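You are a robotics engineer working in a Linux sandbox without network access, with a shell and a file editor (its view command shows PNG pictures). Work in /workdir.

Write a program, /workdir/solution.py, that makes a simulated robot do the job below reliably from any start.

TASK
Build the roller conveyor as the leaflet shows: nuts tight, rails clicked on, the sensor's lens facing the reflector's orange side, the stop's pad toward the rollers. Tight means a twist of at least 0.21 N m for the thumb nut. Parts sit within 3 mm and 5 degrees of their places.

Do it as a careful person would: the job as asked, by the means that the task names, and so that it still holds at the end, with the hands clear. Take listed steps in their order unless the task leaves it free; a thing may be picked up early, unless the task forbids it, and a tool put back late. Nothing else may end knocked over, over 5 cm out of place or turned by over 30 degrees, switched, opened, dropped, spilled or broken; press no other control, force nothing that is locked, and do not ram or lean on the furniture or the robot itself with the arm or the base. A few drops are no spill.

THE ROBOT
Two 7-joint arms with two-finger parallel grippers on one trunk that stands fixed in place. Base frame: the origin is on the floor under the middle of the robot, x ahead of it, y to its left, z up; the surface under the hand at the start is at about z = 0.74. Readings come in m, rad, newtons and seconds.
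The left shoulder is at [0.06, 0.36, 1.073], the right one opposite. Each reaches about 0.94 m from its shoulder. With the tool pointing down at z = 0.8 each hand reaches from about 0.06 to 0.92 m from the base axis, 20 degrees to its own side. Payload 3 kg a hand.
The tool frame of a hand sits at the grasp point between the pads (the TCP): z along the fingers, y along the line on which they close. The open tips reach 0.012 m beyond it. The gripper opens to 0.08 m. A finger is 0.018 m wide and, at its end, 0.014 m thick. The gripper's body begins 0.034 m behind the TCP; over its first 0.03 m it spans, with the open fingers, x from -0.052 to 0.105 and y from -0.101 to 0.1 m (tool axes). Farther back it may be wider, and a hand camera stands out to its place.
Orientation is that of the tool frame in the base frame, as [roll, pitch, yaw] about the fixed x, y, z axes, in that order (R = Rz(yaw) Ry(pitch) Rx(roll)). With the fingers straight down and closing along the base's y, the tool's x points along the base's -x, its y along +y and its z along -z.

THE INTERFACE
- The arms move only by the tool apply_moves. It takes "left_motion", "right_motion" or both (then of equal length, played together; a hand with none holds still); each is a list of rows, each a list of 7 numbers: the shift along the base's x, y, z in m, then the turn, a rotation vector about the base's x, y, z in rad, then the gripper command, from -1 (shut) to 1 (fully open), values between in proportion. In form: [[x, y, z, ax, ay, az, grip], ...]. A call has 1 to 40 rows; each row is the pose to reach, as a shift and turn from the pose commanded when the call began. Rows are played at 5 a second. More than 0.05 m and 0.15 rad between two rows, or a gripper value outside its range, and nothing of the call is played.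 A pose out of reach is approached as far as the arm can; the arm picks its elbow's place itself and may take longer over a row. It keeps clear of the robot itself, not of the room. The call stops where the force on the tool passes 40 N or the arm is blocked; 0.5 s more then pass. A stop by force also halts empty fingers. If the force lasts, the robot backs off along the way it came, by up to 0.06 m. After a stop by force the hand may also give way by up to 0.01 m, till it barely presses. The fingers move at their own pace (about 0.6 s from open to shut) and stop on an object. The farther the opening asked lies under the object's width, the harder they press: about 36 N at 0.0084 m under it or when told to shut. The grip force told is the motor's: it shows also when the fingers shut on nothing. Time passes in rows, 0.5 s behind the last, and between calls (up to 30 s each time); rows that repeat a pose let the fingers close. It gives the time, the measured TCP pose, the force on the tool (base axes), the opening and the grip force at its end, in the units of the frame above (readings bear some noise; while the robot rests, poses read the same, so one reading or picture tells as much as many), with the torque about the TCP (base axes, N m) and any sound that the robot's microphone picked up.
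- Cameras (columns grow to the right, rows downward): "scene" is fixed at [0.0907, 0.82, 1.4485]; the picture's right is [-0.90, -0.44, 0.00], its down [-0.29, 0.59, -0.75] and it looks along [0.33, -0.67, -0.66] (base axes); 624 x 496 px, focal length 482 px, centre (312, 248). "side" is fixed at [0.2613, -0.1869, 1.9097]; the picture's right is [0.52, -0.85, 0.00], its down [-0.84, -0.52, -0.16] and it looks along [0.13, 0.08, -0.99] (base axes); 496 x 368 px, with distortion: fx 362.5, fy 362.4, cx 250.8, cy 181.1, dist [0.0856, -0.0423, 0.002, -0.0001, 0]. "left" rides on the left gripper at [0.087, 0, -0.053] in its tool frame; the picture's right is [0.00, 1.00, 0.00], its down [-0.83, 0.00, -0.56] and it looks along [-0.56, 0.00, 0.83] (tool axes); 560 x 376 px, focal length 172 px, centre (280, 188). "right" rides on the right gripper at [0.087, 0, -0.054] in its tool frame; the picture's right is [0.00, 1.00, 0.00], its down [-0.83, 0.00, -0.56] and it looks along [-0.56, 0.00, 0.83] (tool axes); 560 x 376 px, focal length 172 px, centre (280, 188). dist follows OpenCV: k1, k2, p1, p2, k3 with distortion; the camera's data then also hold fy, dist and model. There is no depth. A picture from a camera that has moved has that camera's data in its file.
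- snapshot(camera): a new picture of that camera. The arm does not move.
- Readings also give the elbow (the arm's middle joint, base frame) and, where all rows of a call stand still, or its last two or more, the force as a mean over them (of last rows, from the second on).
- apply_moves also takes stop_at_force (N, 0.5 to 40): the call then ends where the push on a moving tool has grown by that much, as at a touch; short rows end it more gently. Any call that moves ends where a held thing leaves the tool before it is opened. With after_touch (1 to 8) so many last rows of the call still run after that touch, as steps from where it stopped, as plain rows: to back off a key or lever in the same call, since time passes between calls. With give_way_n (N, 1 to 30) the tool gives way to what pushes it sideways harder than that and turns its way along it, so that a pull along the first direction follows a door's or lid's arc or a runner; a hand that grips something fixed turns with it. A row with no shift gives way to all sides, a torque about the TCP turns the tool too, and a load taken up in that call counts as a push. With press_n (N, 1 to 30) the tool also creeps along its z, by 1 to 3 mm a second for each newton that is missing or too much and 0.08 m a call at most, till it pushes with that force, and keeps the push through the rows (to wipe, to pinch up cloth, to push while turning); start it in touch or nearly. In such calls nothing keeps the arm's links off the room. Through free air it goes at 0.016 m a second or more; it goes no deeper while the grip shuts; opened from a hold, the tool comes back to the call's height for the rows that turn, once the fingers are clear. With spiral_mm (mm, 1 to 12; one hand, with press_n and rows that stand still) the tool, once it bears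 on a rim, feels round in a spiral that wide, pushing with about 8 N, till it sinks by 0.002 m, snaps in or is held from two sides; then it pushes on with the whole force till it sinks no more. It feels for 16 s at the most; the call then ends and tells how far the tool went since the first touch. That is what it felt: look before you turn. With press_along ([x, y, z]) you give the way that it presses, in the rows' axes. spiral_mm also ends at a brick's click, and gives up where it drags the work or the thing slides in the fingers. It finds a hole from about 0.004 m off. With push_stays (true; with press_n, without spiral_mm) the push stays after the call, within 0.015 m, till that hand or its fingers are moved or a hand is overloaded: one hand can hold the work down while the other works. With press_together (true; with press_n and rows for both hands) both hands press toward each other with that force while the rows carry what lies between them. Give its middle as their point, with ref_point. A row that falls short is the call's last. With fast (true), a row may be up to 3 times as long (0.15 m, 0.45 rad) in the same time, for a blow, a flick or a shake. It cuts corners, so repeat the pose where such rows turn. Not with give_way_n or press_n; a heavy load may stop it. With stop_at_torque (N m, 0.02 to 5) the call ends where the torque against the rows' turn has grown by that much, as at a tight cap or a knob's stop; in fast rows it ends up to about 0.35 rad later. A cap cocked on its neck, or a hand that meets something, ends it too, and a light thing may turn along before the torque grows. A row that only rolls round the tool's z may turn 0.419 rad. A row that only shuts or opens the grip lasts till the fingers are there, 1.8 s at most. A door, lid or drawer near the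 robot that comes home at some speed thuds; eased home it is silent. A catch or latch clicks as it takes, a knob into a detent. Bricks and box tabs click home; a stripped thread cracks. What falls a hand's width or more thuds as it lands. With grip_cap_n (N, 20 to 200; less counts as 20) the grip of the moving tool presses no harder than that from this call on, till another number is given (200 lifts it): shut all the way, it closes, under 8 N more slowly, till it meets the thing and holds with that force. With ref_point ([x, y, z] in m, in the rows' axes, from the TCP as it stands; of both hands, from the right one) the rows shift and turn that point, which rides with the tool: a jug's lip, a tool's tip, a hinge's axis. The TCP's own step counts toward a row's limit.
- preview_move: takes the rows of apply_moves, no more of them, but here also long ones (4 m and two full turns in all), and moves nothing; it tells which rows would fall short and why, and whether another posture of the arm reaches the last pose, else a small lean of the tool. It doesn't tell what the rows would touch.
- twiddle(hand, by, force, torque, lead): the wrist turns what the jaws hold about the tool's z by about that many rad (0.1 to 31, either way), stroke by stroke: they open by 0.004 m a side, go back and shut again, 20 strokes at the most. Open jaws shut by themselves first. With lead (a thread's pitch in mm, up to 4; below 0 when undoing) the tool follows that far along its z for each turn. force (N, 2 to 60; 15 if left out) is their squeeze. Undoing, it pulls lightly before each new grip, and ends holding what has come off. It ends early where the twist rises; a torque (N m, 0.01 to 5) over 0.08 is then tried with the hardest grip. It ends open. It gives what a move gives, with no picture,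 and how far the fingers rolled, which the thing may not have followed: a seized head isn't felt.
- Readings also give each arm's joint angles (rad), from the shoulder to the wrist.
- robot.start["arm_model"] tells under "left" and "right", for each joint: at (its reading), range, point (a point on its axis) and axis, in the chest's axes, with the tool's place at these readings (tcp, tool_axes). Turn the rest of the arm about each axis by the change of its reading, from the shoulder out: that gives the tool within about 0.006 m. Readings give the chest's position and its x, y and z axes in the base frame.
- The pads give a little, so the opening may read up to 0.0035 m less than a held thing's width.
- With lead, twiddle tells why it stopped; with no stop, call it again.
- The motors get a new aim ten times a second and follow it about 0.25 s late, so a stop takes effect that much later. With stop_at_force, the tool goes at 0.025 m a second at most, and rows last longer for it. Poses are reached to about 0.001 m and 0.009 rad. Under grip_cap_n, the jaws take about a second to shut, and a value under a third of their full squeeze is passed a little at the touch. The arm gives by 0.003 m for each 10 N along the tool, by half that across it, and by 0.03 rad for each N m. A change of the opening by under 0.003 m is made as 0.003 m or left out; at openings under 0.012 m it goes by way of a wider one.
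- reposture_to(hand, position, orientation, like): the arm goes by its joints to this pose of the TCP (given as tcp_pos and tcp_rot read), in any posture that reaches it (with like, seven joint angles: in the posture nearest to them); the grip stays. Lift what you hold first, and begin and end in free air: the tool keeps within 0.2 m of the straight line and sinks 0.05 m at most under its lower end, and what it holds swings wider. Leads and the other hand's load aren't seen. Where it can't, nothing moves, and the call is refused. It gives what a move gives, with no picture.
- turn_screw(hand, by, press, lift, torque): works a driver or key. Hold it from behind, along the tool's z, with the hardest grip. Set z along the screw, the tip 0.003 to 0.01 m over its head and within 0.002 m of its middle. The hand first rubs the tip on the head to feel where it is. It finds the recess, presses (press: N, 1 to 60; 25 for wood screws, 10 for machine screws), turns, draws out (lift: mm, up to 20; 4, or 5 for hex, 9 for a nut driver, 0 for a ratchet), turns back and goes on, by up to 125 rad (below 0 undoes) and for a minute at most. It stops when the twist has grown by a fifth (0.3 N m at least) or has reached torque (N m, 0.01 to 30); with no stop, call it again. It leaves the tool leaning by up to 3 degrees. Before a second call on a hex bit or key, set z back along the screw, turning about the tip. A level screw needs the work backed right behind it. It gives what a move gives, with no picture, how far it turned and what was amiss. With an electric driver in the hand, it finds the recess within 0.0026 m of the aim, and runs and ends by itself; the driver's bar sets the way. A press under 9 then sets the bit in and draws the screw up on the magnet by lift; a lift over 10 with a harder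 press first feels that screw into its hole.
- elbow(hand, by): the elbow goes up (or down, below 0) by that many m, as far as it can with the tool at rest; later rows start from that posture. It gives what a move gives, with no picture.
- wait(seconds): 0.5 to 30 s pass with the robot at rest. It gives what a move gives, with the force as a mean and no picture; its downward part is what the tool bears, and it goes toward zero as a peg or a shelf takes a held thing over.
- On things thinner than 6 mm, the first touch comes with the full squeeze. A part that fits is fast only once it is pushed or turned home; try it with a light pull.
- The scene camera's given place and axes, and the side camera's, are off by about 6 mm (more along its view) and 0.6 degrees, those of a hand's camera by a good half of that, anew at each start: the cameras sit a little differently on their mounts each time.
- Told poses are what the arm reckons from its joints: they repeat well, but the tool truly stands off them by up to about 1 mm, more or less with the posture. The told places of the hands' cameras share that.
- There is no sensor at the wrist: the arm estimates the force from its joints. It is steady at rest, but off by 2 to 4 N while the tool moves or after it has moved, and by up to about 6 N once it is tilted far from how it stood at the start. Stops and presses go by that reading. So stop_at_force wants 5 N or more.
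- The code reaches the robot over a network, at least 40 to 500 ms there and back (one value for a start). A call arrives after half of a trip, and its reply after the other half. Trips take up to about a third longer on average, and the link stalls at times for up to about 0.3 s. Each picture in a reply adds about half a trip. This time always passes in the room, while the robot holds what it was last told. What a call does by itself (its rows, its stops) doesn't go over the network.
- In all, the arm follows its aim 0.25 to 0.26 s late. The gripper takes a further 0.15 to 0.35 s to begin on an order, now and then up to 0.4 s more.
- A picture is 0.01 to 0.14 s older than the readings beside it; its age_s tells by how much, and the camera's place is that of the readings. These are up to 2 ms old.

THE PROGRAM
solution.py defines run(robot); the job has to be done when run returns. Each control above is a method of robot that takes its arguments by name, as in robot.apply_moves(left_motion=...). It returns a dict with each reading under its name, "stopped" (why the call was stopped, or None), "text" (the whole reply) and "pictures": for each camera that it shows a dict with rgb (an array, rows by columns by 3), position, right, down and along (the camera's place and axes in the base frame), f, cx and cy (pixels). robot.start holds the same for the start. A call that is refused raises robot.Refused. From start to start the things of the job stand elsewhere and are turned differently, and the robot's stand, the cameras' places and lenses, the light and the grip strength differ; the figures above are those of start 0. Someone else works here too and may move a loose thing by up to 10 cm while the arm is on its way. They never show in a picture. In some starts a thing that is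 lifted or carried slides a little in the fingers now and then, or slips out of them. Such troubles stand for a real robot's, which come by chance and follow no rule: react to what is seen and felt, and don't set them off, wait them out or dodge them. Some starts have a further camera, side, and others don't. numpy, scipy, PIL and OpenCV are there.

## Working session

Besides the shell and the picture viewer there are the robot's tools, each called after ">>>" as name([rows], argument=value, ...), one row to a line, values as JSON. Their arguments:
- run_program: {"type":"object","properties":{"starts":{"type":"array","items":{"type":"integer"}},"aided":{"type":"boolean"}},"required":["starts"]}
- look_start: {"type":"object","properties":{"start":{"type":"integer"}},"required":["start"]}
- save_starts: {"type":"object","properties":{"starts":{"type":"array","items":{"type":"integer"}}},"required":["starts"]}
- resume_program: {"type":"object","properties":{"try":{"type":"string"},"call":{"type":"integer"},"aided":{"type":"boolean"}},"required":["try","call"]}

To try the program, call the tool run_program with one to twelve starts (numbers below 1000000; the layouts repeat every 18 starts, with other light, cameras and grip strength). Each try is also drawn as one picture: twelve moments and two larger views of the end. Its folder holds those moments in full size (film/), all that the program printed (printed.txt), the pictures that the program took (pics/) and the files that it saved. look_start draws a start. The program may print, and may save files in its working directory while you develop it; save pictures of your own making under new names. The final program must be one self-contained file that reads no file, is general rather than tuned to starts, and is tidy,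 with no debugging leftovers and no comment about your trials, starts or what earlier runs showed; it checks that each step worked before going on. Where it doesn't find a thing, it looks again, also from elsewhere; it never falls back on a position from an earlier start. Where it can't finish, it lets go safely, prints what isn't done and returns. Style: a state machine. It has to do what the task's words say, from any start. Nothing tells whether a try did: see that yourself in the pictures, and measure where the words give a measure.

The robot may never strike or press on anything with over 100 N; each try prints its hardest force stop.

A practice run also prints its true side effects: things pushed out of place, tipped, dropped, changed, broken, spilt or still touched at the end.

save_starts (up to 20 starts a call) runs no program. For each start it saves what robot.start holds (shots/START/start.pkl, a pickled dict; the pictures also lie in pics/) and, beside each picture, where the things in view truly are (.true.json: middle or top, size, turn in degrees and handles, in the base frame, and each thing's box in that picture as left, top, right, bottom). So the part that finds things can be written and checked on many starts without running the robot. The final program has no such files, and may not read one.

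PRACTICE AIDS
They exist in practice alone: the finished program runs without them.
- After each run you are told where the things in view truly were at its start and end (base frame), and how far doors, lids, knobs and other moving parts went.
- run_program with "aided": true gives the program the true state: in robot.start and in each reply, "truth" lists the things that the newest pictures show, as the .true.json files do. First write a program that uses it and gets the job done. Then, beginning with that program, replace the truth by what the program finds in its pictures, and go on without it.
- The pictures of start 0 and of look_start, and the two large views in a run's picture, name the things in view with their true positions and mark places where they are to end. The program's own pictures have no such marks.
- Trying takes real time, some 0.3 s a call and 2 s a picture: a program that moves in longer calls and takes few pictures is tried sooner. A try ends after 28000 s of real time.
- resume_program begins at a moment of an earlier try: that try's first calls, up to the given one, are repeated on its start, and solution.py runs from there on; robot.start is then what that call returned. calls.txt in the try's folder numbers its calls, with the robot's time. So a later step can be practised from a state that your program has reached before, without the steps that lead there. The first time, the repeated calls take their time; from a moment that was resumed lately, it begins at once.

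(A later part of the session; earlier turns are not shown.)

>>> run_program(starts=[109,110,111,112,113,114])

```text
start 109: the program ran to its end; ended at 1174 s after 539 calls; force stops 0; side effects: none; picture: runs/032_start109/film.png
truly, at the start (base frame, m): side frame middle [0.64, 0.246, 0.766], turned -172.0 degrees; side frame middle [0.608, 0.379, 0.766], turned 4.0 degrees; steel roller middle [0.394, -0.309, 0.756], turned -63.0 degrees; steel roller middle [0.534, 0.007, 0.763], turned -17.0 degrees; steel roller middle [0.594, -0.547, 0.75], turned -162.0 degrees; steel roller middle [0.629, -0.041, 0.763], turned 121.0 degrees; rubber roller middle [0.542, -0.156, 0.763], turned 25.0 degrees; steel roller middle [0.77, -0.049, 0.75], turned -1.0 degrees; rubber roller middle [0.655, -0.179, 0.763], turned -150.0 degrees; steel roller middle [0.458, -0.19, 0.75], turned -25.0 degrees; light sensor middle [0.467, -0.1, 0.782], turned -135.0 degrees; reflector middle [0.723, -0.179, 0.782], turned -3.0 degrees; end stop middle [0.524, -0.32, 0.781], turned 161.0 degrees; thumb nut middle [0.406, 0.05, 0.749], turned -82.0 degrees; guide rail middle [0.656, -0.41, 0.749], turned -8.0 degrees; thumb nut middle [0.44, 0.149, 0.749], turned -97.0 degrees
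truly, at the end (base frame, m): side frame middle [0.673, -0.031, 0.779], turned 90.0 degrees; side frame middle [0.528, -0.029, 0.779], turned -90.0 degrees; steel roller middle [0.6, 0.058, 0.788], turned -91.0 degrees; steel roller middle [0.6, -0.012, 0.788], turned -90.0 degrees; steel roller middle [0.601, 0.093, 0.788], turned -93.0 degrees; steel roller middle [0.601, 0.022, 0.788], turned -93.0 degrees; rubber roller middle [0.601, -0.048, 0.788], turned -91.0 degrees; steel roller middle [0.6, -0.153, 0.788], turned -91.0 degrees; rubber roller middle [0.6, -0.118, 0.788], turned -91.0 degrees; steel roller middle [0.6, -0.082, 0.788], turned -91.0 degrees; light sensor middle [0.543, 0.142, 0.795], turned -90.0 degrees; reflector middle [0.66, 0.142, 0.795], turned -90.0 degrees; end stop middle [0.6, -0.199, 0.788], turned -90.0 degrees; thumb nut middle [0.511, -0.03, 0.765], turned -120.0 degrees; guide rail middle [0.645, -0.031, 0.807], turned 90.0 degrees; thumb nut middle [0.689, -0.03, 0.765], turned -141.0 degrees
carry: the left arm was stopped: stopped in row 9 (left hand): the held thing left the tool; the commanded pose is now the measured one
carry: the left arm was stopped: stopped in row 6 (left hand): the held thing left the tool; the commanded pose is now the measured one
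carry: the left arm was stopped: stopped in row 7 (left hand): the held thing left the tool; the commanded pose is now the measured one
The conveyor is built.

start 110: the program ran to its end; ended at 1035 s after 509 calls; force stops 0; side effects: none; picture: runs/032_start110/film.png
truly, at the start (base frame, m): side frame middle [0.588, 0.277, 0.766], turned 172.0 degrees; side frame middle [0.582, 0.418, 0.766], turned -17.0 degrees; steel roller middle [0.452, -0.263, 0.756], turned 60.0 degrees; steel roller middle [0.412, 0.068, 0.75], turned 91.0 degrees; steel roller middle [0.619, -0.497, 0.75], turned -171.0 degrees; steel roller middle [0.54, -0.065, 0.763], turned -169.0 degrees; rubber roller middle [0.507, -0.163, 0.763], turned -106.0 degrees; steel roller middle [0.792, -0.249, 0.75], turned 36.0 degrees; rubber roller middle [0.778, -0.154, 0.75], turned -32.0 degrees; steel roller middle [0.633, 0.042, 0.763], turned -148.0 degrees; light sensor middle [0.427, -0.088, 0.788], turned 140.0 degrees; reflector middle [0.371, -0.098, 0.782], turned 100.0 degrees; end stop middle [0.377, -0.172, 0.775], turned 134.0 degrees; thumb nut middle [0.371, 0.295, 0.749], turned -32.0 degrees; guide rail middle [0.569, -0.372, 0.749], turned 0.0 degrees; thumb nut middle [0.424, 0.094, 0.749], turned 49.0 degrees
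truly, at the end (base frame, m): side frame middle [0.672, 0.019, 0.779], turned 90.0 degrees; side frame middle [0.528, 0.02, 0.779], turned -90.0 degrees; steel roller middle [0.601, -0.033, 0.788], turned 89.0 degrees; steel roller middle [0.601, -0.103, 0.788], turned 90.0 degrees; steel roller middle [0.599, 0.142, 0.788], turned -90.0 degrees; steel roller middle [0.6, 0.072, 0.788], turned 90.0 degrees; rubber roller middle [0.601, -0.068, 0.788], turned -90.0 degrees; steel roller middle [0.6, 0.107, 0.788], turned 90.0 degrees; rubber roller middle [0.6, 0.002, 0.788], turned -91.0 degrees; steel roller middle [0.6, 0.038, 0.788], turned 89.0 degrees; light sensor middle [0.543, 0.192, 0.795], turned -90.0 degrees; reflector middle [0.66, 0.192, 0.795], turned -91.0 degrees; end stop middle [0.6, -0.149, 0.788], turned -90.0 degrees; thumb nut middle [0.511, 0.02, 0.765], turned -90.0 degrees; guide rail middle [0.644, 0.019, 0.807], turned 90.0 degrees; thumb nut middle [0.689, 0.02, 0.765], turned 107.0 degrees
carry: the right arm was stopped: stopped in row 6 (right hand): the held thing left the tool; the commanded pose is now the measured one
carry: the right arm falls short
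The conveyor is built.

start 111: the program ran to its end; ended at 941 s after 435 calls; force stops 0; side effects: none; picture: runs/032_start111/film.png
truly, at the start (base frame, m): side frame middle [0.702, 0.332, 0.766], turned -176.0 degrees; side frame middle [0.702, 0.483, 0.766], turned -154.0 degrees; steel roller middle [0.563, -0.122, 0.758], turned 92.0 degrees; steel roller middle [0.746, 0.026, 0.763], turned -149.0 degrees; steel roller middle [0.675, -0.218, 0.756], turned 133.0 degrees; steel roller middle [0.493, -0.343, 0.75], turned -172.0 degrees; rubber roller middle [0.622, -0.072, 0.763], turned -6.0 degrees; steel roller middle [0.73, 0.115, 0.763], turned 92.0 degrees; rubber roller middle [0.528, -0.464, 0.75], turned -164.0 degrees; steel roller middle [0.858, -0.088, 0.752], turned -110.0 degrees; light sensor middle [0.493, 0.124, 0.782], turned 109.0 degrees; reflector middle [0.48, 0.001, 0.782], turned -71.0 degrees; end stop middle [0.566, 0.224, 0.775], turned 38.0 degrees; thumb nut middle [0.554, 0.126, 0.749], turned -179.0 degrees; guide rail middle [0.66, -0.315, 0.749], turned 0.0 degrees; thumb nut middle [0.492, 0.178, 0.749], turned 30.0 degrees
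truly, at the end (base frame, m): side frame middle [0.773, 0.07, 0.779], turned 90.0 degrees; side frame middle [0.628, 0.07, 0.779], turned -90.0 degrees; steel roller middle [0.701, 0.158, 0.788], turned 90.0 degrees; steel roller middle [0.701, 0.123, 0.788], turned 90.0 degrees; steel roller middle [0.699, 0.088, 0.788], turned 89.0 degrees; steel roller middle [0.7, 0.018, 0.788], turned -90.0 degrees; rubber roller middle [0.7, -0.018, 0.788], turned -91.0 degrees; steel roller middle [0.699, 0.192, 0.788], turned 90.0 degrees; rubber roller middle [0.7, 0.053, 0.788], turned -91.0 degrees; steel roller middle [0.7, -0.053, 0.788], turned -90.0 degrees; light sensor middle [0.643, 0.242, 0.795], turned -90.0 degrees; reflector middle [0.76, 0.242, 0.795], turned -90.0 degrees; end stop middle [0.7, -0.098, 0.788], turned -90.0 degrees; thumb nut middle [0.789, 0.07, 0.765], turned 123.0 degrees; guide rail middle [0.655, 0.07, 0.807], turned 90.0 degrees; thumb nut middle [0.611, 0.07, 0.765], turned 134.0 degrees
The conveyor is built.

start 112: the program ran to its end; ended at 949 s after 448 calls; force stops 0; side effects: none; picture: runs/032_start112/film.png
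truly, at the start (base frame, m): side frame middle [0.61, 0.243, 0.766], turned -180.0 degrees; side frame middle [0.627, 0.371, 0.766], turned 161.0 degrees; steel roller middle [0.425, -0.196, 0.75], turned -179.0 degrees; steel roller middle [0.719, -0.19, 0.763], turned -115.0 degrees; steel roller middle [0.666, -0.071, 0.763], turned -175.0 degrees; steel roller middle [0.566, -0.441, 0.75], turned -90.0 degrees; rubber roller middle [0.51, -0.318, 0.76], turned 0.0 degrees; steel roller middle [0.698, -0.487, 0.75], turned -85.0 degrees; rubber roller middle [0.669, 0.054, 0.763], turned 113.0 degrees; steel roller middle [0.748, -0.093, 0.763], turned 52.0 degrees; light sensor middle [0.689, 0.181, 0.782], turned 171.0 degrees; reflector middle [0.527, 0.15, 0.782], turned -81.0 degrees; end stop middle [0.487, -0.13, 0.781], turned -117.0 degrees; thumb nut middle [0.512, 0.086, 0.749], turned 109.0 degrees; guide rail middle [0.604, -0.423, 0.749], turned -1.0 degrees; thumb nut middle [0.504, -0.232, 0.749], turned 164.0 degrees
truly, at the end (base frame, m): side frame middle [0.579, -0.03, 0.779], turned -90.0 degrees; side frame middle [0.723, -0.03, 0.779], turned 90.0 degrees; steel roller middle [0.651, 0.023, 0.788], turned -90.0 degrees; steel roller middle [0.65, 0.058, 0.788], turned -90.0 degrees; steel roller middle [0.65, 0.093, 0.788], turned -90.0 degrees; steel roller middle [0.651, -0.152, 0.788], turned -90.0 degrees; rubber roller middle [0.651, -0.047, 0.788], turned 90.0 degrees; steel roller middle [0.65, -0.083, 0.788], turned -90.0 degrees; rubber roller middle [0.65, -0.118, 0.788], turned 90.0 degrees; steel roller middle [0.65, -0.012, 0.788], turned 90.0 degrees; light sensor middle [0.593, 0.142, 0.795], turned -90.0 degrees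; reflector middle [0.71, 0.142, 0.795], turned -90.0 degrees; end stop middle [0.65, -0.199, 0.788], turned -90.0 degrees; thumb nut middle [0.561, -0.03, 0.765], turned 76.0 degrees; guide rail middle [0.695, -0.03, 0.807], turned 90.0 degrees; thumb nut middle [0.739, -0.03, 0.765], turned 77.0 degrees
The conveyor is built.

start 113: the program ran to its end; ended at 1069 s after 506 calls; force stops 9, the hardest at 58 N; side effects: none; picture: runs/032_start113/film.png
truly, at the start (base frame, m): side frame middle [0.645, 0.342, 0.766], turned 179.0 degrees; side frame middle [0.628, 0.453, 0.766], turned 172.0 degrees; steel roller middle [0.47, -0.218, 0.76], turned 0.0 degrees; steel roller middle [0.55, -0.218, 0.76], turned 0.0 degrees; steel roller middle [0.684, -0.504, 0.75], turned 98.0 degrees; steel roller middle [0.605, 0.122, 0.763], turned -142.0 degrees; rubber roller middle [0.688, 0.053, 0.763], turned 163.0 degrees; steel roller middle [0.651, -0.239, 0.756], turned 108.0 degrees; rubber roller middle [0.436, -0.36, 0.75], turned 4.0 degrees; steel roller middle [0.819, -0.161, 0.75], turned 24.0 degrees; light sensor middle [0.524, 0.215, 0.782], turned -44.0 degrees; reflector middle [0.518, 0.12, 0.782], turned -128.0 degrees; end stop middle [0.458, -0.023, 0.781], turned -5.0 degrees; thumb nut middle [0.511, -0.081, 0.749], turned 101.0 degrees; guide rail middle [0.665, -0.338, 0.749], turned 14.0 degrees; thumb nut middle [0.434, 0.234, 0.749], turned -98.0 degrees
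truly, at the end (base frame, m): side frame middle [0.723, 0.07, 0.779], turned 90.0 degrees; side frame middle [0.578, 0.07, 0.779], turned -90.0 degrees; steel roller middle [0.651, 0.158, 0.788], turned 90.0 degrees; steel roller middle [0.65, 0.193, 0.788], turned 90.0 degrees; steel roller middle [0.65, 0.123, 0.788], turned 90.0 degrees; steel roller middle [0.65, 0.088, 0.788], turned -90.0 degrees; rubber roller middle [0.65, -0.017, 0.788], turned 90.0 degrees; steel roller middle [0.651, -0.053, 0.788], turned 90.0 degrees; rubber roller middle [0.651, 0.053, 0.788], turned 90.0 degrees; steel roller middle [0.65, 0.018, 0.788], turned 90.0 degrees; light sensor middle [0.524, 0.215, 0.782], turned -44.0 degrees; reflector middle [0.515, 0.472, 0.782], turned -91.0 degrees; end stop middle [0.458, -0.023, 0.781], turned -5.0 degrees; thumb nut middle [0.561, 0.07, 0.765], turned 55.0 degrees; guide rail middle [0.695, 0.07, 0.807], turned 90.0 degrees; thumb nut middle [0.739, 0.07, 0.765], turned -67.0 degrees
carry: the left arm was stopped: stopped in row 8 (left hand): the held thing left the tool; the commanded pose is now the measured one
carry: the left arm was stopped: stopped in row 4 (left hand): the held thing left the tool; the commanded pose is now the measured one
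approach: the left arm was stopped: stopped in row 7 (left hand): the force on the tool passed its limit at 40 N (the readings are from after the stop); the commanded pose is now the measured one
approach: the left arm was stopped: stopped in row 8 (left hand): the force on the tool passed its limit at 58 N (the readings are from after the stop); the commanded pose is now the measured one
approach: the left arm was stopped: stopped in row 8 (left hand): the force on the tool passed its limit at 46 N (the readings are from after the stop); the commanded pose is now the measured one
approach: the left arm was stopped: stopped in row 7 (left hand): the force on the tool passed its limit at 40 N (the readings are from after the stop); the commanded pose is now the measured one
approach: the left arm was stopped: stopped in row 7 (left hand): the force on the tool passed its limit at 40 N (the readings are from after the stop); the commanded pose is now the measured one
approach: the left arm was stopped: stopped in row 7 (left hand): the force on the tool passed its limit at 40 N (the readings are from after the stop); the commanded pose is now the measured one
approach: the left arm was stopped: stopped in row 7 (left hand): the force on the tool passed its limit at 40 N (the readings are from after the stop); the commanded pose is now the measured one
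approach: the left arm was stopped: stopped in row 7 (left hand): the force on the tool passed its limit at 40 N (the readings are from after the stop); the commanded pose is now the measured one
approach: the left arm was stopped: stopped in row 8 (left hand): the force on the tool passed its limit at 57 N (the readings are from after the stop); the commanded pose is now the measured one
Not done: reflector, sensor, stop

start 114: the program ran to its end; ended at 1065 s after 478 calls; force stops 0; side effects: none; picture: runs/032_start114/film.png
truly, at the start (base frame, m): side frame middle [0.48, 0.401, 0.766], turned 180.0 degrees; side frame middle [0.479, 0.528, 0.766], turned 13.0 degrees; steel roller middle [0.359, 0.212, 0.75], turned 0.0 degrees; steel roller middle [0.409, -0.071, 0.75], turned -130.0 degrees; steel roller middle [0.565, 0.206, 0.763], turned 169.0 degrees; steel roller middle [0.724, -0.047, 0.75], turned 44.0 degrees; rubber roller middle [0.485, -0.043, 0.763], turned 3.0 degrees; steel roller middle [0.536, 0.089, 0.763], turned 62.0 degrees; rubber roller middle [0.541, -0.186, 0.756], turned -66.0 degrees; steel roller middle [0.65, -0.168, 0.76], turned 0.0 degrees; light sensor middle [0.336, -0.228, 0.782], turned 160.0 degrees; reflector middle [0.605, -0.088, 0.782], turned 149.0 degrees; end stop middle [0.402, -0.169, 0.781], turned 27.0 degrees; thumb nut middle [0.317, 0.029, 0.749], turned -3.0 degrees; guide rail middle [0.476, -0.283, 0.749], turned 0.0 degrees; thumb nut middle [0.419, 0.017, 0.749], turned 24.0 degrees
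truly, at the end (base frame, m): side frame middle [0.623, 0.12, 0.779], turned 90.0 degrees; side frame middle [0.478, 0.12, 0.779], turned -90.0 degrees; steel roller middle [0.55, 0.243, 0.788], turned 90.0 degrees; steel roller middle [0.55, 0.173, 0.788], turned -90.0 degrees; steel roller middle [0.55, 0.208, 0.788], turned 90.0 degrees; steel roller middle [0.549, -0.003, 0.788], turned 90.0 degrees; rubber roller middle [0.549, 0.103, 0.788], turned -90.0 degrees; steel roller middle [0.549, 0.137, 0.788], turned 90.0 degrees; rubber roller middle [0.551, 0.032, 0.788], turned 90.0 degrees; steel roller middle [0.551, 0.068, 0.788], turned 90.0 degrees; light sensor middle [0.493, 0.293, 0.795], turned -90.0 degrees; reflector middle [0.61, 0.293, 0.795], turned -90.0 degrees; end stop middle [0.55, -0.049, 0.788], turned -90.0 degrees; thumb nut middle [0.639, 0.12, 0.765], turned 7.0 degrees; guide rail middle [0.595, 0.12, 0.807], turned -90.0 degrees; thumb nut middle [0.461, 0.12, 0.765], turned -12.0 degrees
approach: the rubber roller is not where it was
The conveyor is built.
```

```bash
cd /workdir; tail -75 runs/032_start113/calls.txt | tr '\n' ';'; ls runs/032_start113/pics | grep png | tail -20 | tr '\n' ' '
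```

```text
432 927.8 s apply_moves;433 927.9 s snapshot;434 929.6 s apply_moves;435 930.7 s apply_moves;436 934.6 s apply_moves;437 936.1 s apply_moves;438 940.2 s apply_moves;439 940.3 s preview_move;440 942.4 s apply_moves;441 942.5 s snapshot;442 943.8 s apply_moves;443 943.9 s snapshot;444 945.1 s apply_moves;445 947.1 s apply_moves;446 948.3 s apply_moves;447 949.5 s apply_moves;448 951.6 s apply_moves;449 953.0 s apply_moves;450 953.1 s snapshot;451 954.6 s apply_moves;452 954.8 s snapshot;453 956.3 s apply_moves;454 956.4 s snapshot;455 982.4 s apply_moves;456 982.5 s snapshot;457 984.0 s apply_moves;458 984.2 s snapshot;459 985.7 s apply_moves;460 985.8 s snapshot;461 988.3 s apply_moves;462 989.1 s apply_moves;463 990.1 s apply_moves;464 992.3 s reposture_to;465 993.5 s preview_move;466 997.0 s apply_moves;467 997.2 s snapshot;468 999.3 s apply_moves;469 1000.5 s preview_move;470 1002.9 s apply_moves;471 1003.0 s snapshot;472 1005.3 s apply_moves;473 1006.4 s preview_move;474 1008.7 s apply_moves;475 1009.7 s apply_moves;476 1009.8 s snapshot;477 1012.0 s apply_moves;478 1013.3 s preview_move;479 1018.7 s apply_moves;480 1020.1 s apply_moves;481 1020.3 s snapshot;482 1022.4 s apply_moves;483 1023.4 s preview_move;484 1025.9 s apply_moves;485 1026.0 s snapshot;486 1028.1 s apply_moves;487 1029.2 s preview_move;488 1031.6 s apply_moves;489 1031.8 s snapshot;490 1033.9 s apply_moves;491 1034.9 s preview_move;492 1040.2 s apply_moves;493 1041.6 s apply_moves;494 1041.8 s snapshot;495 1043.8 s apply_moves;496 1044.9 s preview_move;497 1050.3 s apply_moves;498 1051.8 s apply_moves;499 1051.9 s snapshot;500 1054.0 s apply_moves;501 1055.4 s preview_move;502 1060.7 s apply_moves;503 1062.2 s apply_moves;504 1062.3 s snapshot;505 1064.5 s apply_moves;506 1068.7 s apply_moves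;468_right.png 473_right.png 479_right.png 487_left.png 489_left.png 496_left.png 498_left.png 500_left.png 503_left.png 505_left.png 507_left.png 514_left.png 518_left.png 523_left.png 528_left.png 532_left.png 536_left.png 542_left.png 547_left.png 552_left.png 
```

View /workdir/runs/032_start113/film.png

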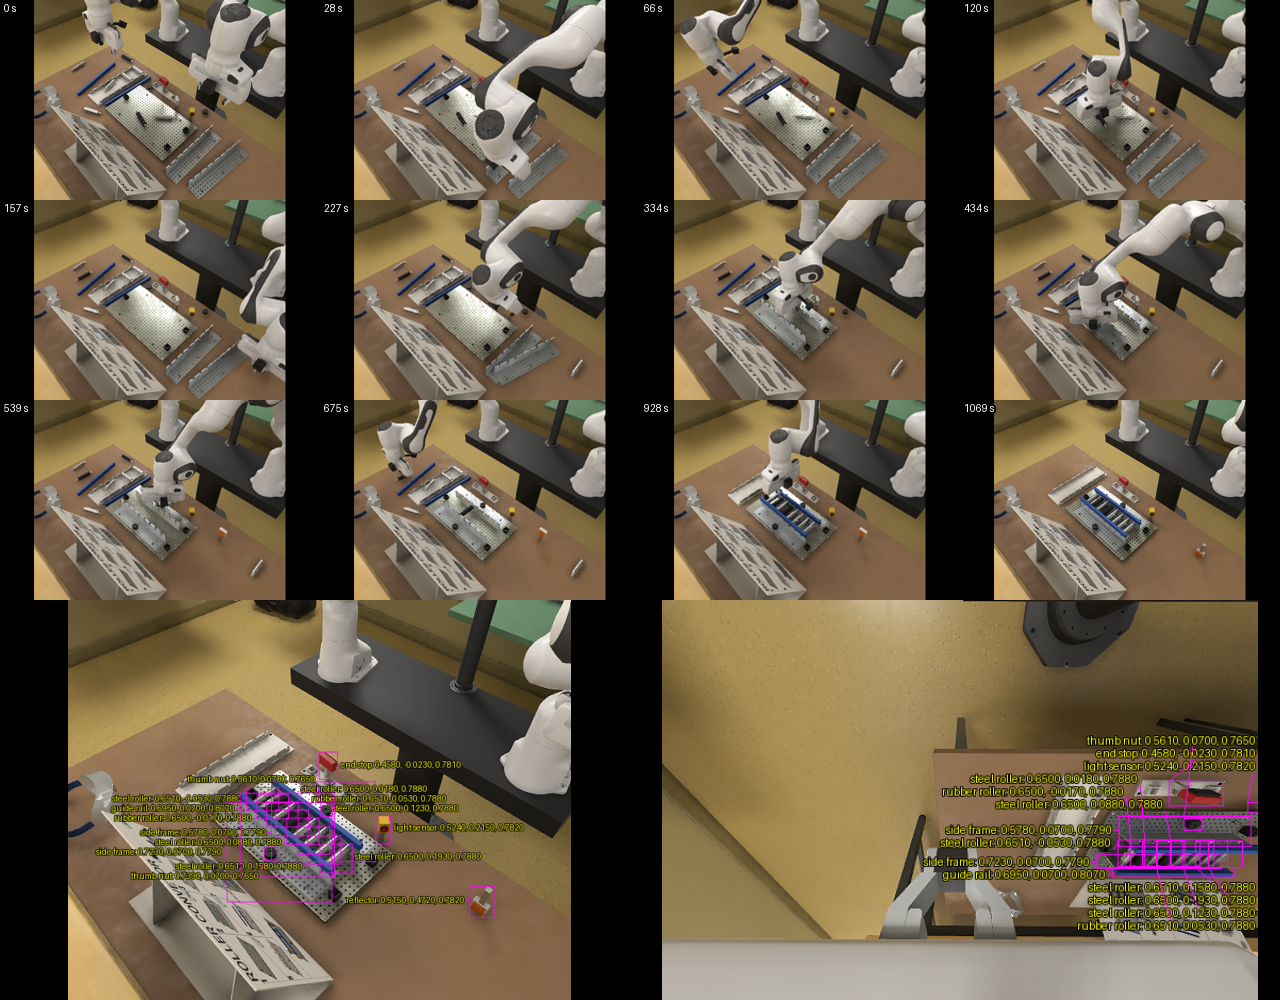

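```bash
cd /workdir && cat src/80_plan.py
```

```text
# ---------------------------------------------------------------- choosing how to take a part and where to put it

HOVER = 40.0
STROKE, STROKE_OPENING = 47 * DEG, 35
DETOUR = 3.5
ALOFT = 140.0
# How far the jaws may be off square on a part in a tight spot: about the tool's x and z, in degrees.
SKEWS = ({kind: [(0, yaw) for yaw in (-55, -40, -20, 20, 40, 55)] for kind in ROLLERS}
         | {kind: [(0, yaw) for yaw in (-62, -45, -23, 23, 45, 62, 90)] + [*itertools.product((-22, 22), (-40, 0, 40))]
            for kind in (*POSTS, "nut")} | {"rail": [(-20, 0), (20, 0), (0, -30), (0, 30)], "frame": []})

Fastening = collections.namedtuple("Fastening", "cost arm pick job")
Nudge = collections.namedtuple("Nudge", "cost arm part pick way on_top opening", defaults=[0])


class Grasp(collections.namedtuple("Grasp", "tool width cost rough", defaults=[False])):
    """The tool's pose on a part. A rough grasp holds it in no exact pose, just to get it out of a tight spot."""

    def fills(self, width):
        """Whether fingers that have closed to this width hold the part."""
        return (8 if self.rough else self.width - 3.5) < width < self.width + 2.5


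class Move(collections.namedtuple("Move", "cost arm part grasp spin opening goal release job")):
    """One arm takes a part, turned by spin, with the grasp of that number to a goal; job is None for a move aside."""

    @property
    def hold(self):
        return grasps_of(self.part.kind)[self.grasp]

    @property
    def pick(self):
        return self.part.pose @ self.spin @ self.hold.tool

    @property
    def put(self):
        return self.goal @ self.hold.tool

    @property
    def snug(self):
        """Whether the part has to go into or onto something that fits it closely."""
        return self.job is not None or in_holder(self.goal)

    @property
    def aloft(self):
        """Whether the part is held out for the other hand."""
        return self.goal[2, 3] == ALOFT


def in_holder(pose):
    return (*pose[:2, 3],) in HOLDER_SOCKETS


def grasps_at(anchor, yaw, width, pitches, stand_offs, cost=0.0, frame=np.eye(4)):
    """Grasps from above that close across the anchor; stand_offs: the cost of each distance of the TCP from it."""
    return [Grasp(frame @ tool_pose(anchor, yaw + flip, pitch * DEG) @ shift(z=-stand_off), width, cost + extra)
            for flip in (0, np.pi) for pitch in {*pitches, *np.negative(pitches)}
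            for stand_off, extra in stand_offs.items()]


def skewed(kind, grasps, skews):
    """Rough grasps that stand off square to the given ones, as wide as what then lies between the fingers."""
    corners = HULLS[kind].corners().reshape(-1, 3)
    points = np.mgrid[tuple(map(slice, corners.min(0) + 0.5, corners.max(0), (2, 2, 2)))].reshape(3, -1).T
    points, found = points[HULLS[kind].hold(points)], []
    for grasp, (roll, yaw) in itertools.product(grasps, skews):
        tool = grasp.tool @ turn(yaw * DEG * EZ) @ turn(roll * DEG * EX)
        x, y, z = apply(inv(tool), points).T
        width = 2 + 2 * abs(y[(abs(x) < 11) & (z < TIP + 2)]).max(initial=0)
        found += [Grasp(tool, width, grasp.cost + 2 + np.hypot(roll, yaw) * DEG, True)] * bool(10 < width < 76)
    return found


@functools.cache
def grasps_of(kind):
    if kind == "frame":
        stand_offs, flange_up = {-12: 0, -2: 0.4, 7: 1.4}, shift(z=FLANGE / 2) @ QUARTER_TURNS[1]
        sets = [grasps_at((x, 0, 44), 0, 4, (0, 10, 20), stand_offs, abs(x) / 25) for x in (-35, 0, 35)]
        sets += [grasps_at((x, 0, 49), 0, FLANGE, (0, 10, 20), stand_offs, 1.5, flange_up) for x in (-45, 45)]
    elif kind == "rail":
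        sets = [grasps_at((x, 0, 0), 0, width, (0, 10, 20), {5.5: 0, 8: 0.5, 12: 1.2, 16: 2.5}, abs(x) / 35, side_up)
                for side_up, width in zip(QUARTER_TURNS, (12, 19, 12, 19)) for x in range(-90, 91, 30)]
    elif kind == "nut":
        sets = [grasps_at((0, 0, 3), 0, 27, (0, 8, 16, 26), {5: 0, 9: 0.6, 12.5: 2}),
                grasps_at((0, 0, 3), 0, 27, range(36, 121, 12), {4: 0, 8: 0.6}),
                grasps_at((0, 0, -2), 0, 27, (128, 134, 140, 152, 166, 180), {4: 0, 8.5: 0.6})]
    elif kind in ROLLERS:
        sets = [grasps_at((x, 0, 0), 0, 20, (0, 14, 28, 40), {5: 0, 7: 0.4, 10: 1.1, 12.5: 2.5}, abs(x) / 25)
                for x in (-27, -14, 0, 14, 27)]
        sets.append(grasps_at((0, 0, 0), np.pi / 2, 76, (0,), {17.6: 2.5}))
    else:
        head = boxes_of(SOLIDS[kind][:1] + SOLIDS[kind][2:]).corners().reshape(-1, 3)
        middle, size = (head.min(0) + head.max(0)) / 2, np.ptp(head, axis=0)
        pitches = range(0, 151, 15)
        sets = [grasps_at(middle * (0, 1, 1), 0, size[1], pitches, {2: 0, 9: 0.3, 13: 0.8, 19: 2}),
                grasps_at(middle * (0, 1, 1) + 8 * EZ, 0, size[1], (45, 60, 75, 90), {2: 0.5, 7: 0.8}),
                grasps_at(middle, np.pi / 2, size[0], pitches, {2: 0, 9: 0.3, 17: 1, 23: 2}, 0.7)]
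    pad, handle = Block(2, 2, (0, 7 if kind in POSTS else 9.5)).boxes, HULLS[kind][:1 if kind in POSTS else None]
    grasps = [grasp for grasp in sum(sets, []) if handle.clearance(pad.moved(grasp.tool)) < 0]
    stem = [grasp for z in (18, 35) for yaw in (0, np.pi / 2) if kind in POSTS
            for grasp in grasps_at((0, 0, z), yaw, 12, range(60, 151, 15), {3: 0, 8: 0.5})]
    grasps += skewed(kind, stem, [(0, 0)]) + skewed(kind, grasps + stem, SKEWS[kind])
    return [grasp for grasp in grasps if HAND.moved(grasp.tool).clearance(HULLS[kind]) > 4]


@functools.cache
def spins_of(kind):
    """Turns that leave a part looking the same."""
    if kind in ROLLERS:
        return [turn(angle * DEG * EX) for angle in (0, -10, 10, -20, 20, -30, 30, -42, 42)]
    return [turn(angle * DEG * EZ) for angle in range(0, 180, 15)] if kind == "nut" else [np.eye(4)]


def resting_attitudes(part):
    """The ways in which a part may be put on the table; a post that has fallen is not stood on its stem again."""
    if part.tumbled and part.kind == "nut":
        tilt = tilt_of(part.pose) / DEG
        return [turn(angle * DEG * EY) for angle in (0, 18, 53, 90, 106, 180) if tilt - 80 < angle < 1.45 * tilt]
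    if part.tumbled and part.kind in (*POSTS, "rail"):
        return QUARTER_TURNS if part.kind == "rail" else POST_ATTITUDES[2:]
    return [np.eye(4)]


def backed_off(tool, by):
    """The tool drawn away from a grasp: as straight up as its pads allow."""
    return shift(*by * unit(EZ - tool[2, 1] * tool[:3, 1])) @ tool


def leaning(tool):
    """The cost of how far the tool leans."""
    lean = math.degrees(math.acos(max(-1, min(1, -tool[2, 2]))))
    return (lean / 28) ** 2 if lean < 62 else np.inf


def room_for(arm, tool, width, obstacles, margins):
    """The cost of the arm's strain and of how near the hand comes to things, and the best opening among the margins."""
    poses, best = (tool, backed_off(tool, 20)), (np.inf, None)
    strain = max(arm.strain(tool), arm.strain(backed_off(tool, HOVER)))
    body = Boxes.join(map(arm.boxes, poses)).clearance(obstacles, 12) if np.isfinite(strain) else 0
    for margin, extra in margins.items() if body > 3 else ():
        opening, cost = int(min(FULL_OPENING, max(12, width + margin))), strain + extra + (12 - body) ** 2 / 35
        if cost < best[0] and (gap := Boxes.join(map(fingers(opening).moved, poses)).clearance(obstacles, 4)) > 0.5:
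            best = min(best, (cost + (4 - gap) ** 2 / 5, opening))
    return best


def near(boxes, place, reach=330):
    return boxes[(abs(boxes.middles - place) < boxes.spans + reach).all(1)]


def lifts_freely(part, obstacles):
    """Whether the part can rise without taking anything along; it may slide up a wall, but not up a post."""
    tops = obstacles.middles[:, 2] + obstacles.spans[:, 2]
    beside, tall = obstacles[tops > part.body.lowest()], obstacles[tops > WALL_HEIGHT + 2]
    least = min(0, part.boxes.clearance(beside)) - 0.7
    rising = [part.boxes.moved(shift(z=z)) for z in range(8, 90, 10)]
    return Boxes.join(rising).clearance(beside, 3) > least and Boxes.join(rising[2:]).clearance(tall, 3) > 1.5


def ways_out(part, obstacles):
    """Level shifts by which the part slides away from what stands round it, each with its worth."""
    walls = obstacles[obstacles.middles[:, 2] + obstacles.spans[:, 2] > part.boxes.lowest() + 4]
    least, present = min(0, part.boxes.clearance(walls)) - 2, part.body.clearance(walls, 30)
    for angle in np.arange(0, 360, 15) * DEG:
        ways = [(length * np.array([np.cos(angle), np.sin(angle), 0])).round() for length in range(12, 200, 12)]
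        free = itertools.takewhile(lambda way: part.boxes.moved(shift(*way)).clearance(walls) > least, ways)
        gains = [(part.body.moved(shift(*way)).clearance(walls, 30) - present, way) for way in free]
        if found := [(gain - norm(way) / 20, way) for gain, way in gains if gain > 6]:
            yield max(found, key=lambda pair: pair[0])


def suits_hand_over(move, giver):
    """At a hand-over each hand comes from its own side, and they stand back to back, the cameras out of the way."""
    if giver is None:
        return not move.aloft or move.put[1, 2] * move.arm.side < -0.7 and inv(move.hold.tool)[0, 3] < -25
    beside = inv(giver.pose) @ move.pick
    return move.arm is not giver and move.pick[1, 2] * move.arm.side < 0 and beside[0, 0] < -0.99 and beside[0, 3] < -70


class Planner:
    def __init__(self, world, arms):
        self.world, self.arms = world, arms
        self.busy = None
        self.setbacks, self.nudges, self.vacated = [], collections.Counter(), collections.defaultdict(list)

    def wariness(self, arm, tool):
        """The cost of a pose that is much like some in which this arm has had a setback."""
        alike = [other is arm and (abs(pose - tool) < (0.3, 0.3, 0.3, 28)).all() for other, pose in self.setbacks]
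        return 2 * sum(alike) ** 3

    def effort(self, arm, tool):
        """The cost of going there: for the time that it takes, and for setbacks."""
        swing = abs(arm.twist(tool) - arm.twist(arm.aim))
        return 0.5 * (arm is not self.busy) + 0.05 * swing + self.wariness(arm, tool)

    @functools.lru_cache(maxsize=4)
    def picks(self, part, obstacles, rough):
        """The ways to take the part, easiest first: (cost, arm, grasp, spin, a function that tells the room for it)."""
        def room(arm, tool, width):
            return functools.cache(lambda: room_for(arm, tool, width, here, {14: 0, 9: 0.4, 5: 1.3}))

        here, picks = near(obstacles, part.middle), []
        arms = [arm for arm in self.arms if norm((arm.shoulder - part.middle)[:2]) < 930 and lifts_freely(part, here)]
        for arm, (number, grasp) in itertools.product(arms, enumerate(grasps_of(part.kind))):
            for spin in spins_of(part.kind)[::3 if grasp.rough else 1] if rough or not grasp.rough else ():
                tool = part.pose @ spin @ grasp.tool
                picks.append((grasp.cost + leaning(tool), arm, number, spin, room(arm, tool, grasp.width)))
        return sorted(picks, key=lambda pick: pick[0])

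    def moves(self, part, goal, obstacles, job=None, slack=0.0, rough=False):
        """The best ways to take the part to the goal in one go, cheapest first."""
        there, grasps = near(obstacles, place_of(goal)), grasps_of(part.kind)
        flips = (0, np.pi) if part.kind in LYING else (0,)
        goals = [goal @ turn(flip * EZ) @ spin for flip in flips for spin in spins_of(part.kind)]

        @functools.cache
        def placings(arm, number):
            found = []
            for cost, k in sorted((leaning(pose @ grasps[number].tool), k) for k, pose in enumerate(goals)):
                if cost < min([total + 0.2 for total, _, _ in found], default=np.inf):
                    put = goals[k] @ grasps[number].tool
                    tight, release = room_for(arm, put, grasps[number].width, there, {12: 0, 8: 0.05, 4: 0.1})
                    found += [(cost + tight + self.wariness(arm, put), goals[k], release)] * bool(release)
            if not found:
                hopeless.add((arm, number))
            return found

        moves, hopeless, bound = [], set(), 20.0
        for cost, arm, number, spin, room in self.picks(part, obstacles, rough):
            if cost > bound:
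                break
            tight, opening = (np.inf, None) if (arm, number) in hopeless else room()
            for more, pose, release in placings(arm, number) if cost + tight < bound else ():
                pick, put = part.pose @ spin @ grasps[number].tool, pose @ grasps[number].tool
                more += tight + self.effort(arm, pick) + 0.05 * abs(arm.twist(pick) - arm.twist(put))
                moves.append(Move(cost + more, arm, part, number, spin, opening, pose, release, job))
                bound = min(bound, cost + more + slack)
        return sorted(moves, key=lambda move: move.cost)

    def first_in_reach(self, moves):
        refused = []
        for move in moves[:4] + moves[4::max(1, len(moves) // 12)]:
            poses = [backed_off(tool, by) for tool in (move.pick, move.put) for by in (80, 0, 80)]
            if move.arm is not self.busy or move.arm.reaches(poses):
                return move
            refused.append((move.arm, move.pick))
        self.setbacks += refused[:1]
        return None

    def obstacles_at(self, job):
        """What will stand on the bench when the job's turn comes, loose parts left aside."""
        earlier = self.world.jobs[:self.world.jobs.index(job)]
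        return Boxes.join([self.world.obstacles(*self.world.loose)]
                          + [Part(other.kind, other.seat).boxes for other in earlier if other.part is None])

    def later_cost(self, part):
        """What it will cost to fit the part from where it lies, once its turn has come."""
        job = next((job for job in self.world.jobs if job.kind == part.kind and job.part is None), None)
        if job is None:
            return 0.0
        obstacles = self.obstacles_at(job)
        if moves := self.moves(part, raised(job.seat, job.drop), obstacles):
            return moves[0].cost
        if not part.tumbled:
            return 20.0
        tilt = tilt_of(part.pose)
        righted = nudged(part.pose, np.r_[0, 0, 0, min(tilt, 72 * DEG) * unit(np.cross(part.pose[:3, 2], EZ))])
        righted = raised(righted, TABLE - Part(part.kind, righted).boxes.lowest())
        goals = self.holder_poses(part) if part.kind in POSTS else [righted] * (part.kind == "nut")
        return 12 * tilt + min([16] + [move.cost for goal in goals for move in self.moves(part, goal, obstacles)])

    def holder_poses(self, post):
        """Poses for the post in the holder's first free socket."""
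        others = Boxes.join(part.boxes for part in self.world.parts if part.kind != post.kind)
        space = Block(30, 30, (0, 90)).boxes
        free = (place for place in HOLDER_SOCKETS if space.moved(shift(*place)).clearance(others) > 0)
        return [flat(*place, SHELF, k * np.pi / 2) for place in itertools.islice(free, 1) for k in range(4)]

    def table_poses(self, part):
        """Poses for the part on free places of the table, the handiest first."""
        table = Overhead([], TABLE_TOP, TABLE, 5.0)
        things = Boxes.join([self.world.known(part), self.world.clutter, CONVEYOR.grown(25)])
        room = 5 * ndimage.distance_transform_edt(np.pad(table.outside(things, 300), 1))[1:-1, 1:-1]
        spots = table.grid[::3, ::3].reshape(-1, 3) * (1, 1, 0)
        costs = norm(spots - part.middle) + norm(spots) + 4 * abs(spots[:, 0] - np.clip(spots[:, 0], -140, 120))
        reach = np.min([norm((spots - arm.shoulder)[:, :2]) for arm in self.arms], 0)
        costs += 6 * abs(reach - np.clip(reach, 380, 560 if part.tumbled else 700))
        tall = part.kind not in LYING
        shunned = self.vacated[part.kind] + [place_of(job.seat) for job in self.world.jobs if tall]
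        shunned += [other.middle for other in self.world.loose
                    if other is not part and (tall or other.kind not in LYING)]
        costs += 10 * sum(np.maximum(150 - norm((spots - place)[:, :2]), 0) for place in shunned)
        found = []
        for attitude, yaw in itertools.product(resting_attitudes(part), range(4 if tall or part.tumbled else 2)):
            attitude = turn(yaw * np.pi / 2 * EZ) @ attitude
            corners = HULLS[part.kind].moved(attitude).corners().reshape(-1, 3)
            middle = np.r_[(corners.min(0) + corners.max(0))[:2] / 2, corners[:, 2].min() - TABLE]
            least = ndimage.minimum_filter(room, np.int32(np.ptp(corners[:, :2], axis=0) / 5) + 1)[::3, ::3].ravel()
            totals = np.where(least > 24, costs + 8 * np.maximum((90 if part.tumbled else 45) - least, 0), np.inf)
            for _ in range(2 if part.tumbled else 3):
                best = totals.argmin()
                if np.isfinite(totals[best]):
                    found.append((-totals[best], shift(*spots[best] - middle) @ attitude))
                totals[norm(spots - spots[best]) < 120] = np.inf
        return strongest(found, 32)

    def offering_poses(self):
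        """Poses in the air between the arms, where one hand holds a long part for the other to take crosswise."""
        x, y, _ = np.mean([arm.shoulder for arm in self.arms], 0)
        return [flat(x + 410, y, ALOFT, yaw) @ turn(np.pi / 4 * EX) @ roll
                for yaw in (0, np.pi) for roll in QUARTER_TURNS]

    def aside(self, part, obstacles, giver=None):
        """The move to a free place from where the part can be fitted later, or None; giver: an arm that holds it."""
        options, poses = [], self.table_poses(part)
        if part.tumbled and part.kind in POSTS:
            poses = self.holder_poses(part) + poses
        elif part.tumbled and part.kind in ("rail", "frame") and not giver:
            poses = self.offering_poses() + poses
        for rank, pose in enumerate(poses):
            moves = self.moves(part, pose, obstacles, slack=6 if giver or pose[2, 3] == ALOFT else 0.5,
                               rough=self.world.daring > 0 and not in_holder(pose))
            if moves := [move for move in moves if suits_hand_over(move, giver)]:
                later = self.later_cost(Part(part.kind, pose)) + 0.1 * rank
                options += [(-move.cost - later, move) for move in moves[:3]]
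            if any(rank + 4 + 2 * worth >= 0 for worth, _ in options):
                break
        return self.first_in_reach(strongest(options, len(options)))

    def refuge(self, move):
        """The move with its goal changed to a free place, or else to where the part lay; or None."""
        obstacles = self.world.obstacles()
        for pose in self.table_poses(move.part):
            tool = pose @ move.spin @ move.hold.tool
            tight, release = room_for(move.arm, tool, move.hold.width, obstacles, {12: 0})
            if tight + leaning(tool) < 6:
                return move._replace(goal=pose @ move.spin, release=release, job=None)
        back = move._replace(goal=move.part.pose @ move.spin, release=move.opening, job=None)
        return back if back.goal[2, 3] < ALOFT else None

    def nudge(self, part):
        """How shut fingertips can push a lying part into the open, or else draw it there by its top; or None."""
        others, everything = (near(self.world.obstacles(*but), part.middle) for but in ([part], []))
        top, best = np.r_[part.middle[:2], part.boxes.tops(part.middle[None] + 100 * EZ)], None
        for worth, way in ways_out(part, others) if part.tumbled or part.kind not in POSTS else ():
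            ahead = unit(way)
            rear = part.middle + (part.boxes.entries(part.middle - 200 * ahead, ahead[None]).min() - 200) * ahead
            touches = [(rear - gap * ahead - 2 * EZ, False) for gap in (14, 26)]
            touches += [(top + off * ahead, True) for off in (0, 6)]
            worth -= 5 * self.nudges[tuple(np.sign(way))]
            angles = itertools.product(range(0, 360, 45), (0, -20, 20))
            for arm, (tip, on_top), (yaw, pitch) in itertools.product(self.arms, touches, angles):
                tool = tool_pose(tip + abs(pitch) / 7 * EZ, yaw * DEG, pitch * DEG) @ shift(z=-TIP)
                cost = 4 * on_top + leaning(tool) - worth / 5 + self.effort(arm, tool)
                for share in (0, 1, 0.67, 0.33):
                    if cost < (best.cost if best else np.inf):
                        moved = shift(*share * way) @ tool
                        cost += room_for(arm, moved, 0, others if share or on_top else everything, {0: 0})[0] / 3
                if cost < (best.cost if best else np.inf):
                    best = Nudge(cost, arm, part, tool, way, on_top)
        return best

    def take_over(self, part, giver, job):
        """The move by which the other arm takes a part from the giver and fits it, or else sets it aside; or None."""
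        obstacles = self.world.obstacles()
        due = job.kind == part.kind and job.part is None and not self.in_the_way(job)
        moves = self.moves(part, job.seat, obstacles, job, slack=6) if due else []
        moves = [move for move in moves if suits_hand_over(move, giver)]
        return moves[0] if moves else self.aside(part, obstacles, giver)

    def fitting(self, job, parts, obstacles_for):
        """The move that fits the handiest of the parts; or None."""
        goal = raised(job.seat, job.drop)
        moves = [move for part in parts for move in self.moves(part, goal, obstacles_for(part), job, slack=1.0)]
        return self.first_in_reach(sorted(moves, key=lambda move: move.cost))

    def fastening(self, job, obstacles):
        """The handiest pose of a hand in the middle of its strokes on a nut, or with its tips on a rail; or None."""
        if job.kind == "nut":
            height, yaws, sweep = 13.5, (0, 180), np.linspace(-STROKE, STROKE, 9)
        else:
            height, yaws, sweep = HULLS["rail"].highest() + TIP, (0, 90, 180, 270), (0,)
        options = []
        for arm, yaw, pitch in itertools.product(self.arms, yaws, (0, -4, 4, -8, 8)):
            tool = tool_pose(place_of(job.seat) + height * EZ, yaw * DEG, pitch * DEG)
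            poses = [swivelled(tool, angle) for angle in sweep]
            if Boxes.join(map(arm.boxes, poses)).clearance(obstacles) > 4:
                cost = max(map(arm.strain, poses)) + abs(pitch) / 3 + self.effort(arm, tool)
                options += [Fastening(cost, arm, tool, job)] * bool(np.isfinite(cost))
        return min(options, key=lambda option: option.cost, default=None)

    def unblocked(self, plan, places, spared=(), fitted=()):
        """What plan(ignored parts) gives, unless loose or these fitted parts hinder: then the move of one of them."""
        best = plan(())
        if best and best.cost < DETOUR or len(spared) > 3:
            return best
        distances = {part: min(norm((part.boxes.middles - place)[:, :2]).min() for place in places)
                     for part in [*self.world.loose, *fitted] if part not in spared}
        neighbours = sorted((part for part in distances if distances[part] < 170),
                            key=lambda part: (part.kind not in POSTS, distances[part]))
        groups = [[part] for part in neighbours] + [neighbours[:count + 1] for count in range(1, len(neighbours))]
        if not neighbours or not (free := plan(neighbours)) or best and free.cost + DETOUR > best.cost:
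            return best
        for group in groups:
            free = plan(group)
            if free and (not best or free.cost + DETOUR * len(group) < best.cost):
                if (move := self.cleared(group[-1], spared)) or len(group) > 1:
                    return move or best
        return best

    def cleared(self, part, spared=()):
        """The move that sets the part aside, or first one that is in its way; or None."""
        fitted = [job.part for job in self.world.jobs if job.part and job.kind in (*ROLLERS, "rail")]
        buried = part.middle[2] < 30 and part.boxes.clearance(CHANNEL) < 0 and all(it.kind != "rail" for it in fitted)
        return self.unblocked(lambda ignored: self.aside(part, self.world.obstacles(part, *ignored)),
                              [part.middle], (*spared, part), fitted if buried else ())

    def in_the_way(self, job):
        """The loose parts that lie where the job's part goes, or between the frames."""
        space = CONVEYOR if job.kind == "frame" else Boxes.join([CHANNEL, Part(job.kind, job.seat).boxes])
        return [part for part in self.world.loose if part.boxes.clearance(space) < 4]

    def shut_in(self, job):
        """The loose parts that would be hard to get at once the job's part stands beside them."""
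        beside = (part for part in self.world.loose if 4 <= part.boxes.clearance(CONVEYOR, 120) < 120)
        return (part for part in beside if job.kind == "frame" and not part.tumbled and self.later_cost(part) > 9)

    def steps_with(self, job, parts):
        """Steps that fit one of the parts, an easy one first; then those that set one aside. Some may be None."""
        suited = [part for part in parts if part.kind == job.kind]
        best = self.fitting(job, suited, self.world.obstacles)
        yield best if best and best.cost < DETOUR + 1 else None
        for part in [best.part] if best else suited:
            yield self.unblocked(
                lambda ignored: self.fitting(job, [part], lambda own: self.world.obstacles(own, *ignored)),
                [part.middle, place_of(job.seat)], (part,))
        yield from map(self.cleared, parts)
        yield from (self.nudge(part) for part in parts if part.convincing and self.world.daring)

    def next_step(self, job):
        """The move or the fastening that brings the job forward."""
        world, blockers = self.world, self.in_the_way(job)
        parts = sorted((part for part in world.loose if part.kind == job.kind), key=lambda part: norm(part.middle))
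        if job.part:
            step = self.unblocked(lambda ignored: self.fastening(job, world.obstacles(*ignored)), [place_of(job.seat)])
        else:
            choices = itertools.chain(([part] for part in itertools.chain(blockers, self.shut_in(job))),
                                      [parts] * (not blockers or world.daring == MOST_DARING))
            step = next((step for choice in choices for step in self.steps_with(job, choice) if step), None)
        if step is None:
            world.grow_bolder(blockers or parts)
            raise StepFailed(f"no way found for the {job.name}")
        return step
```

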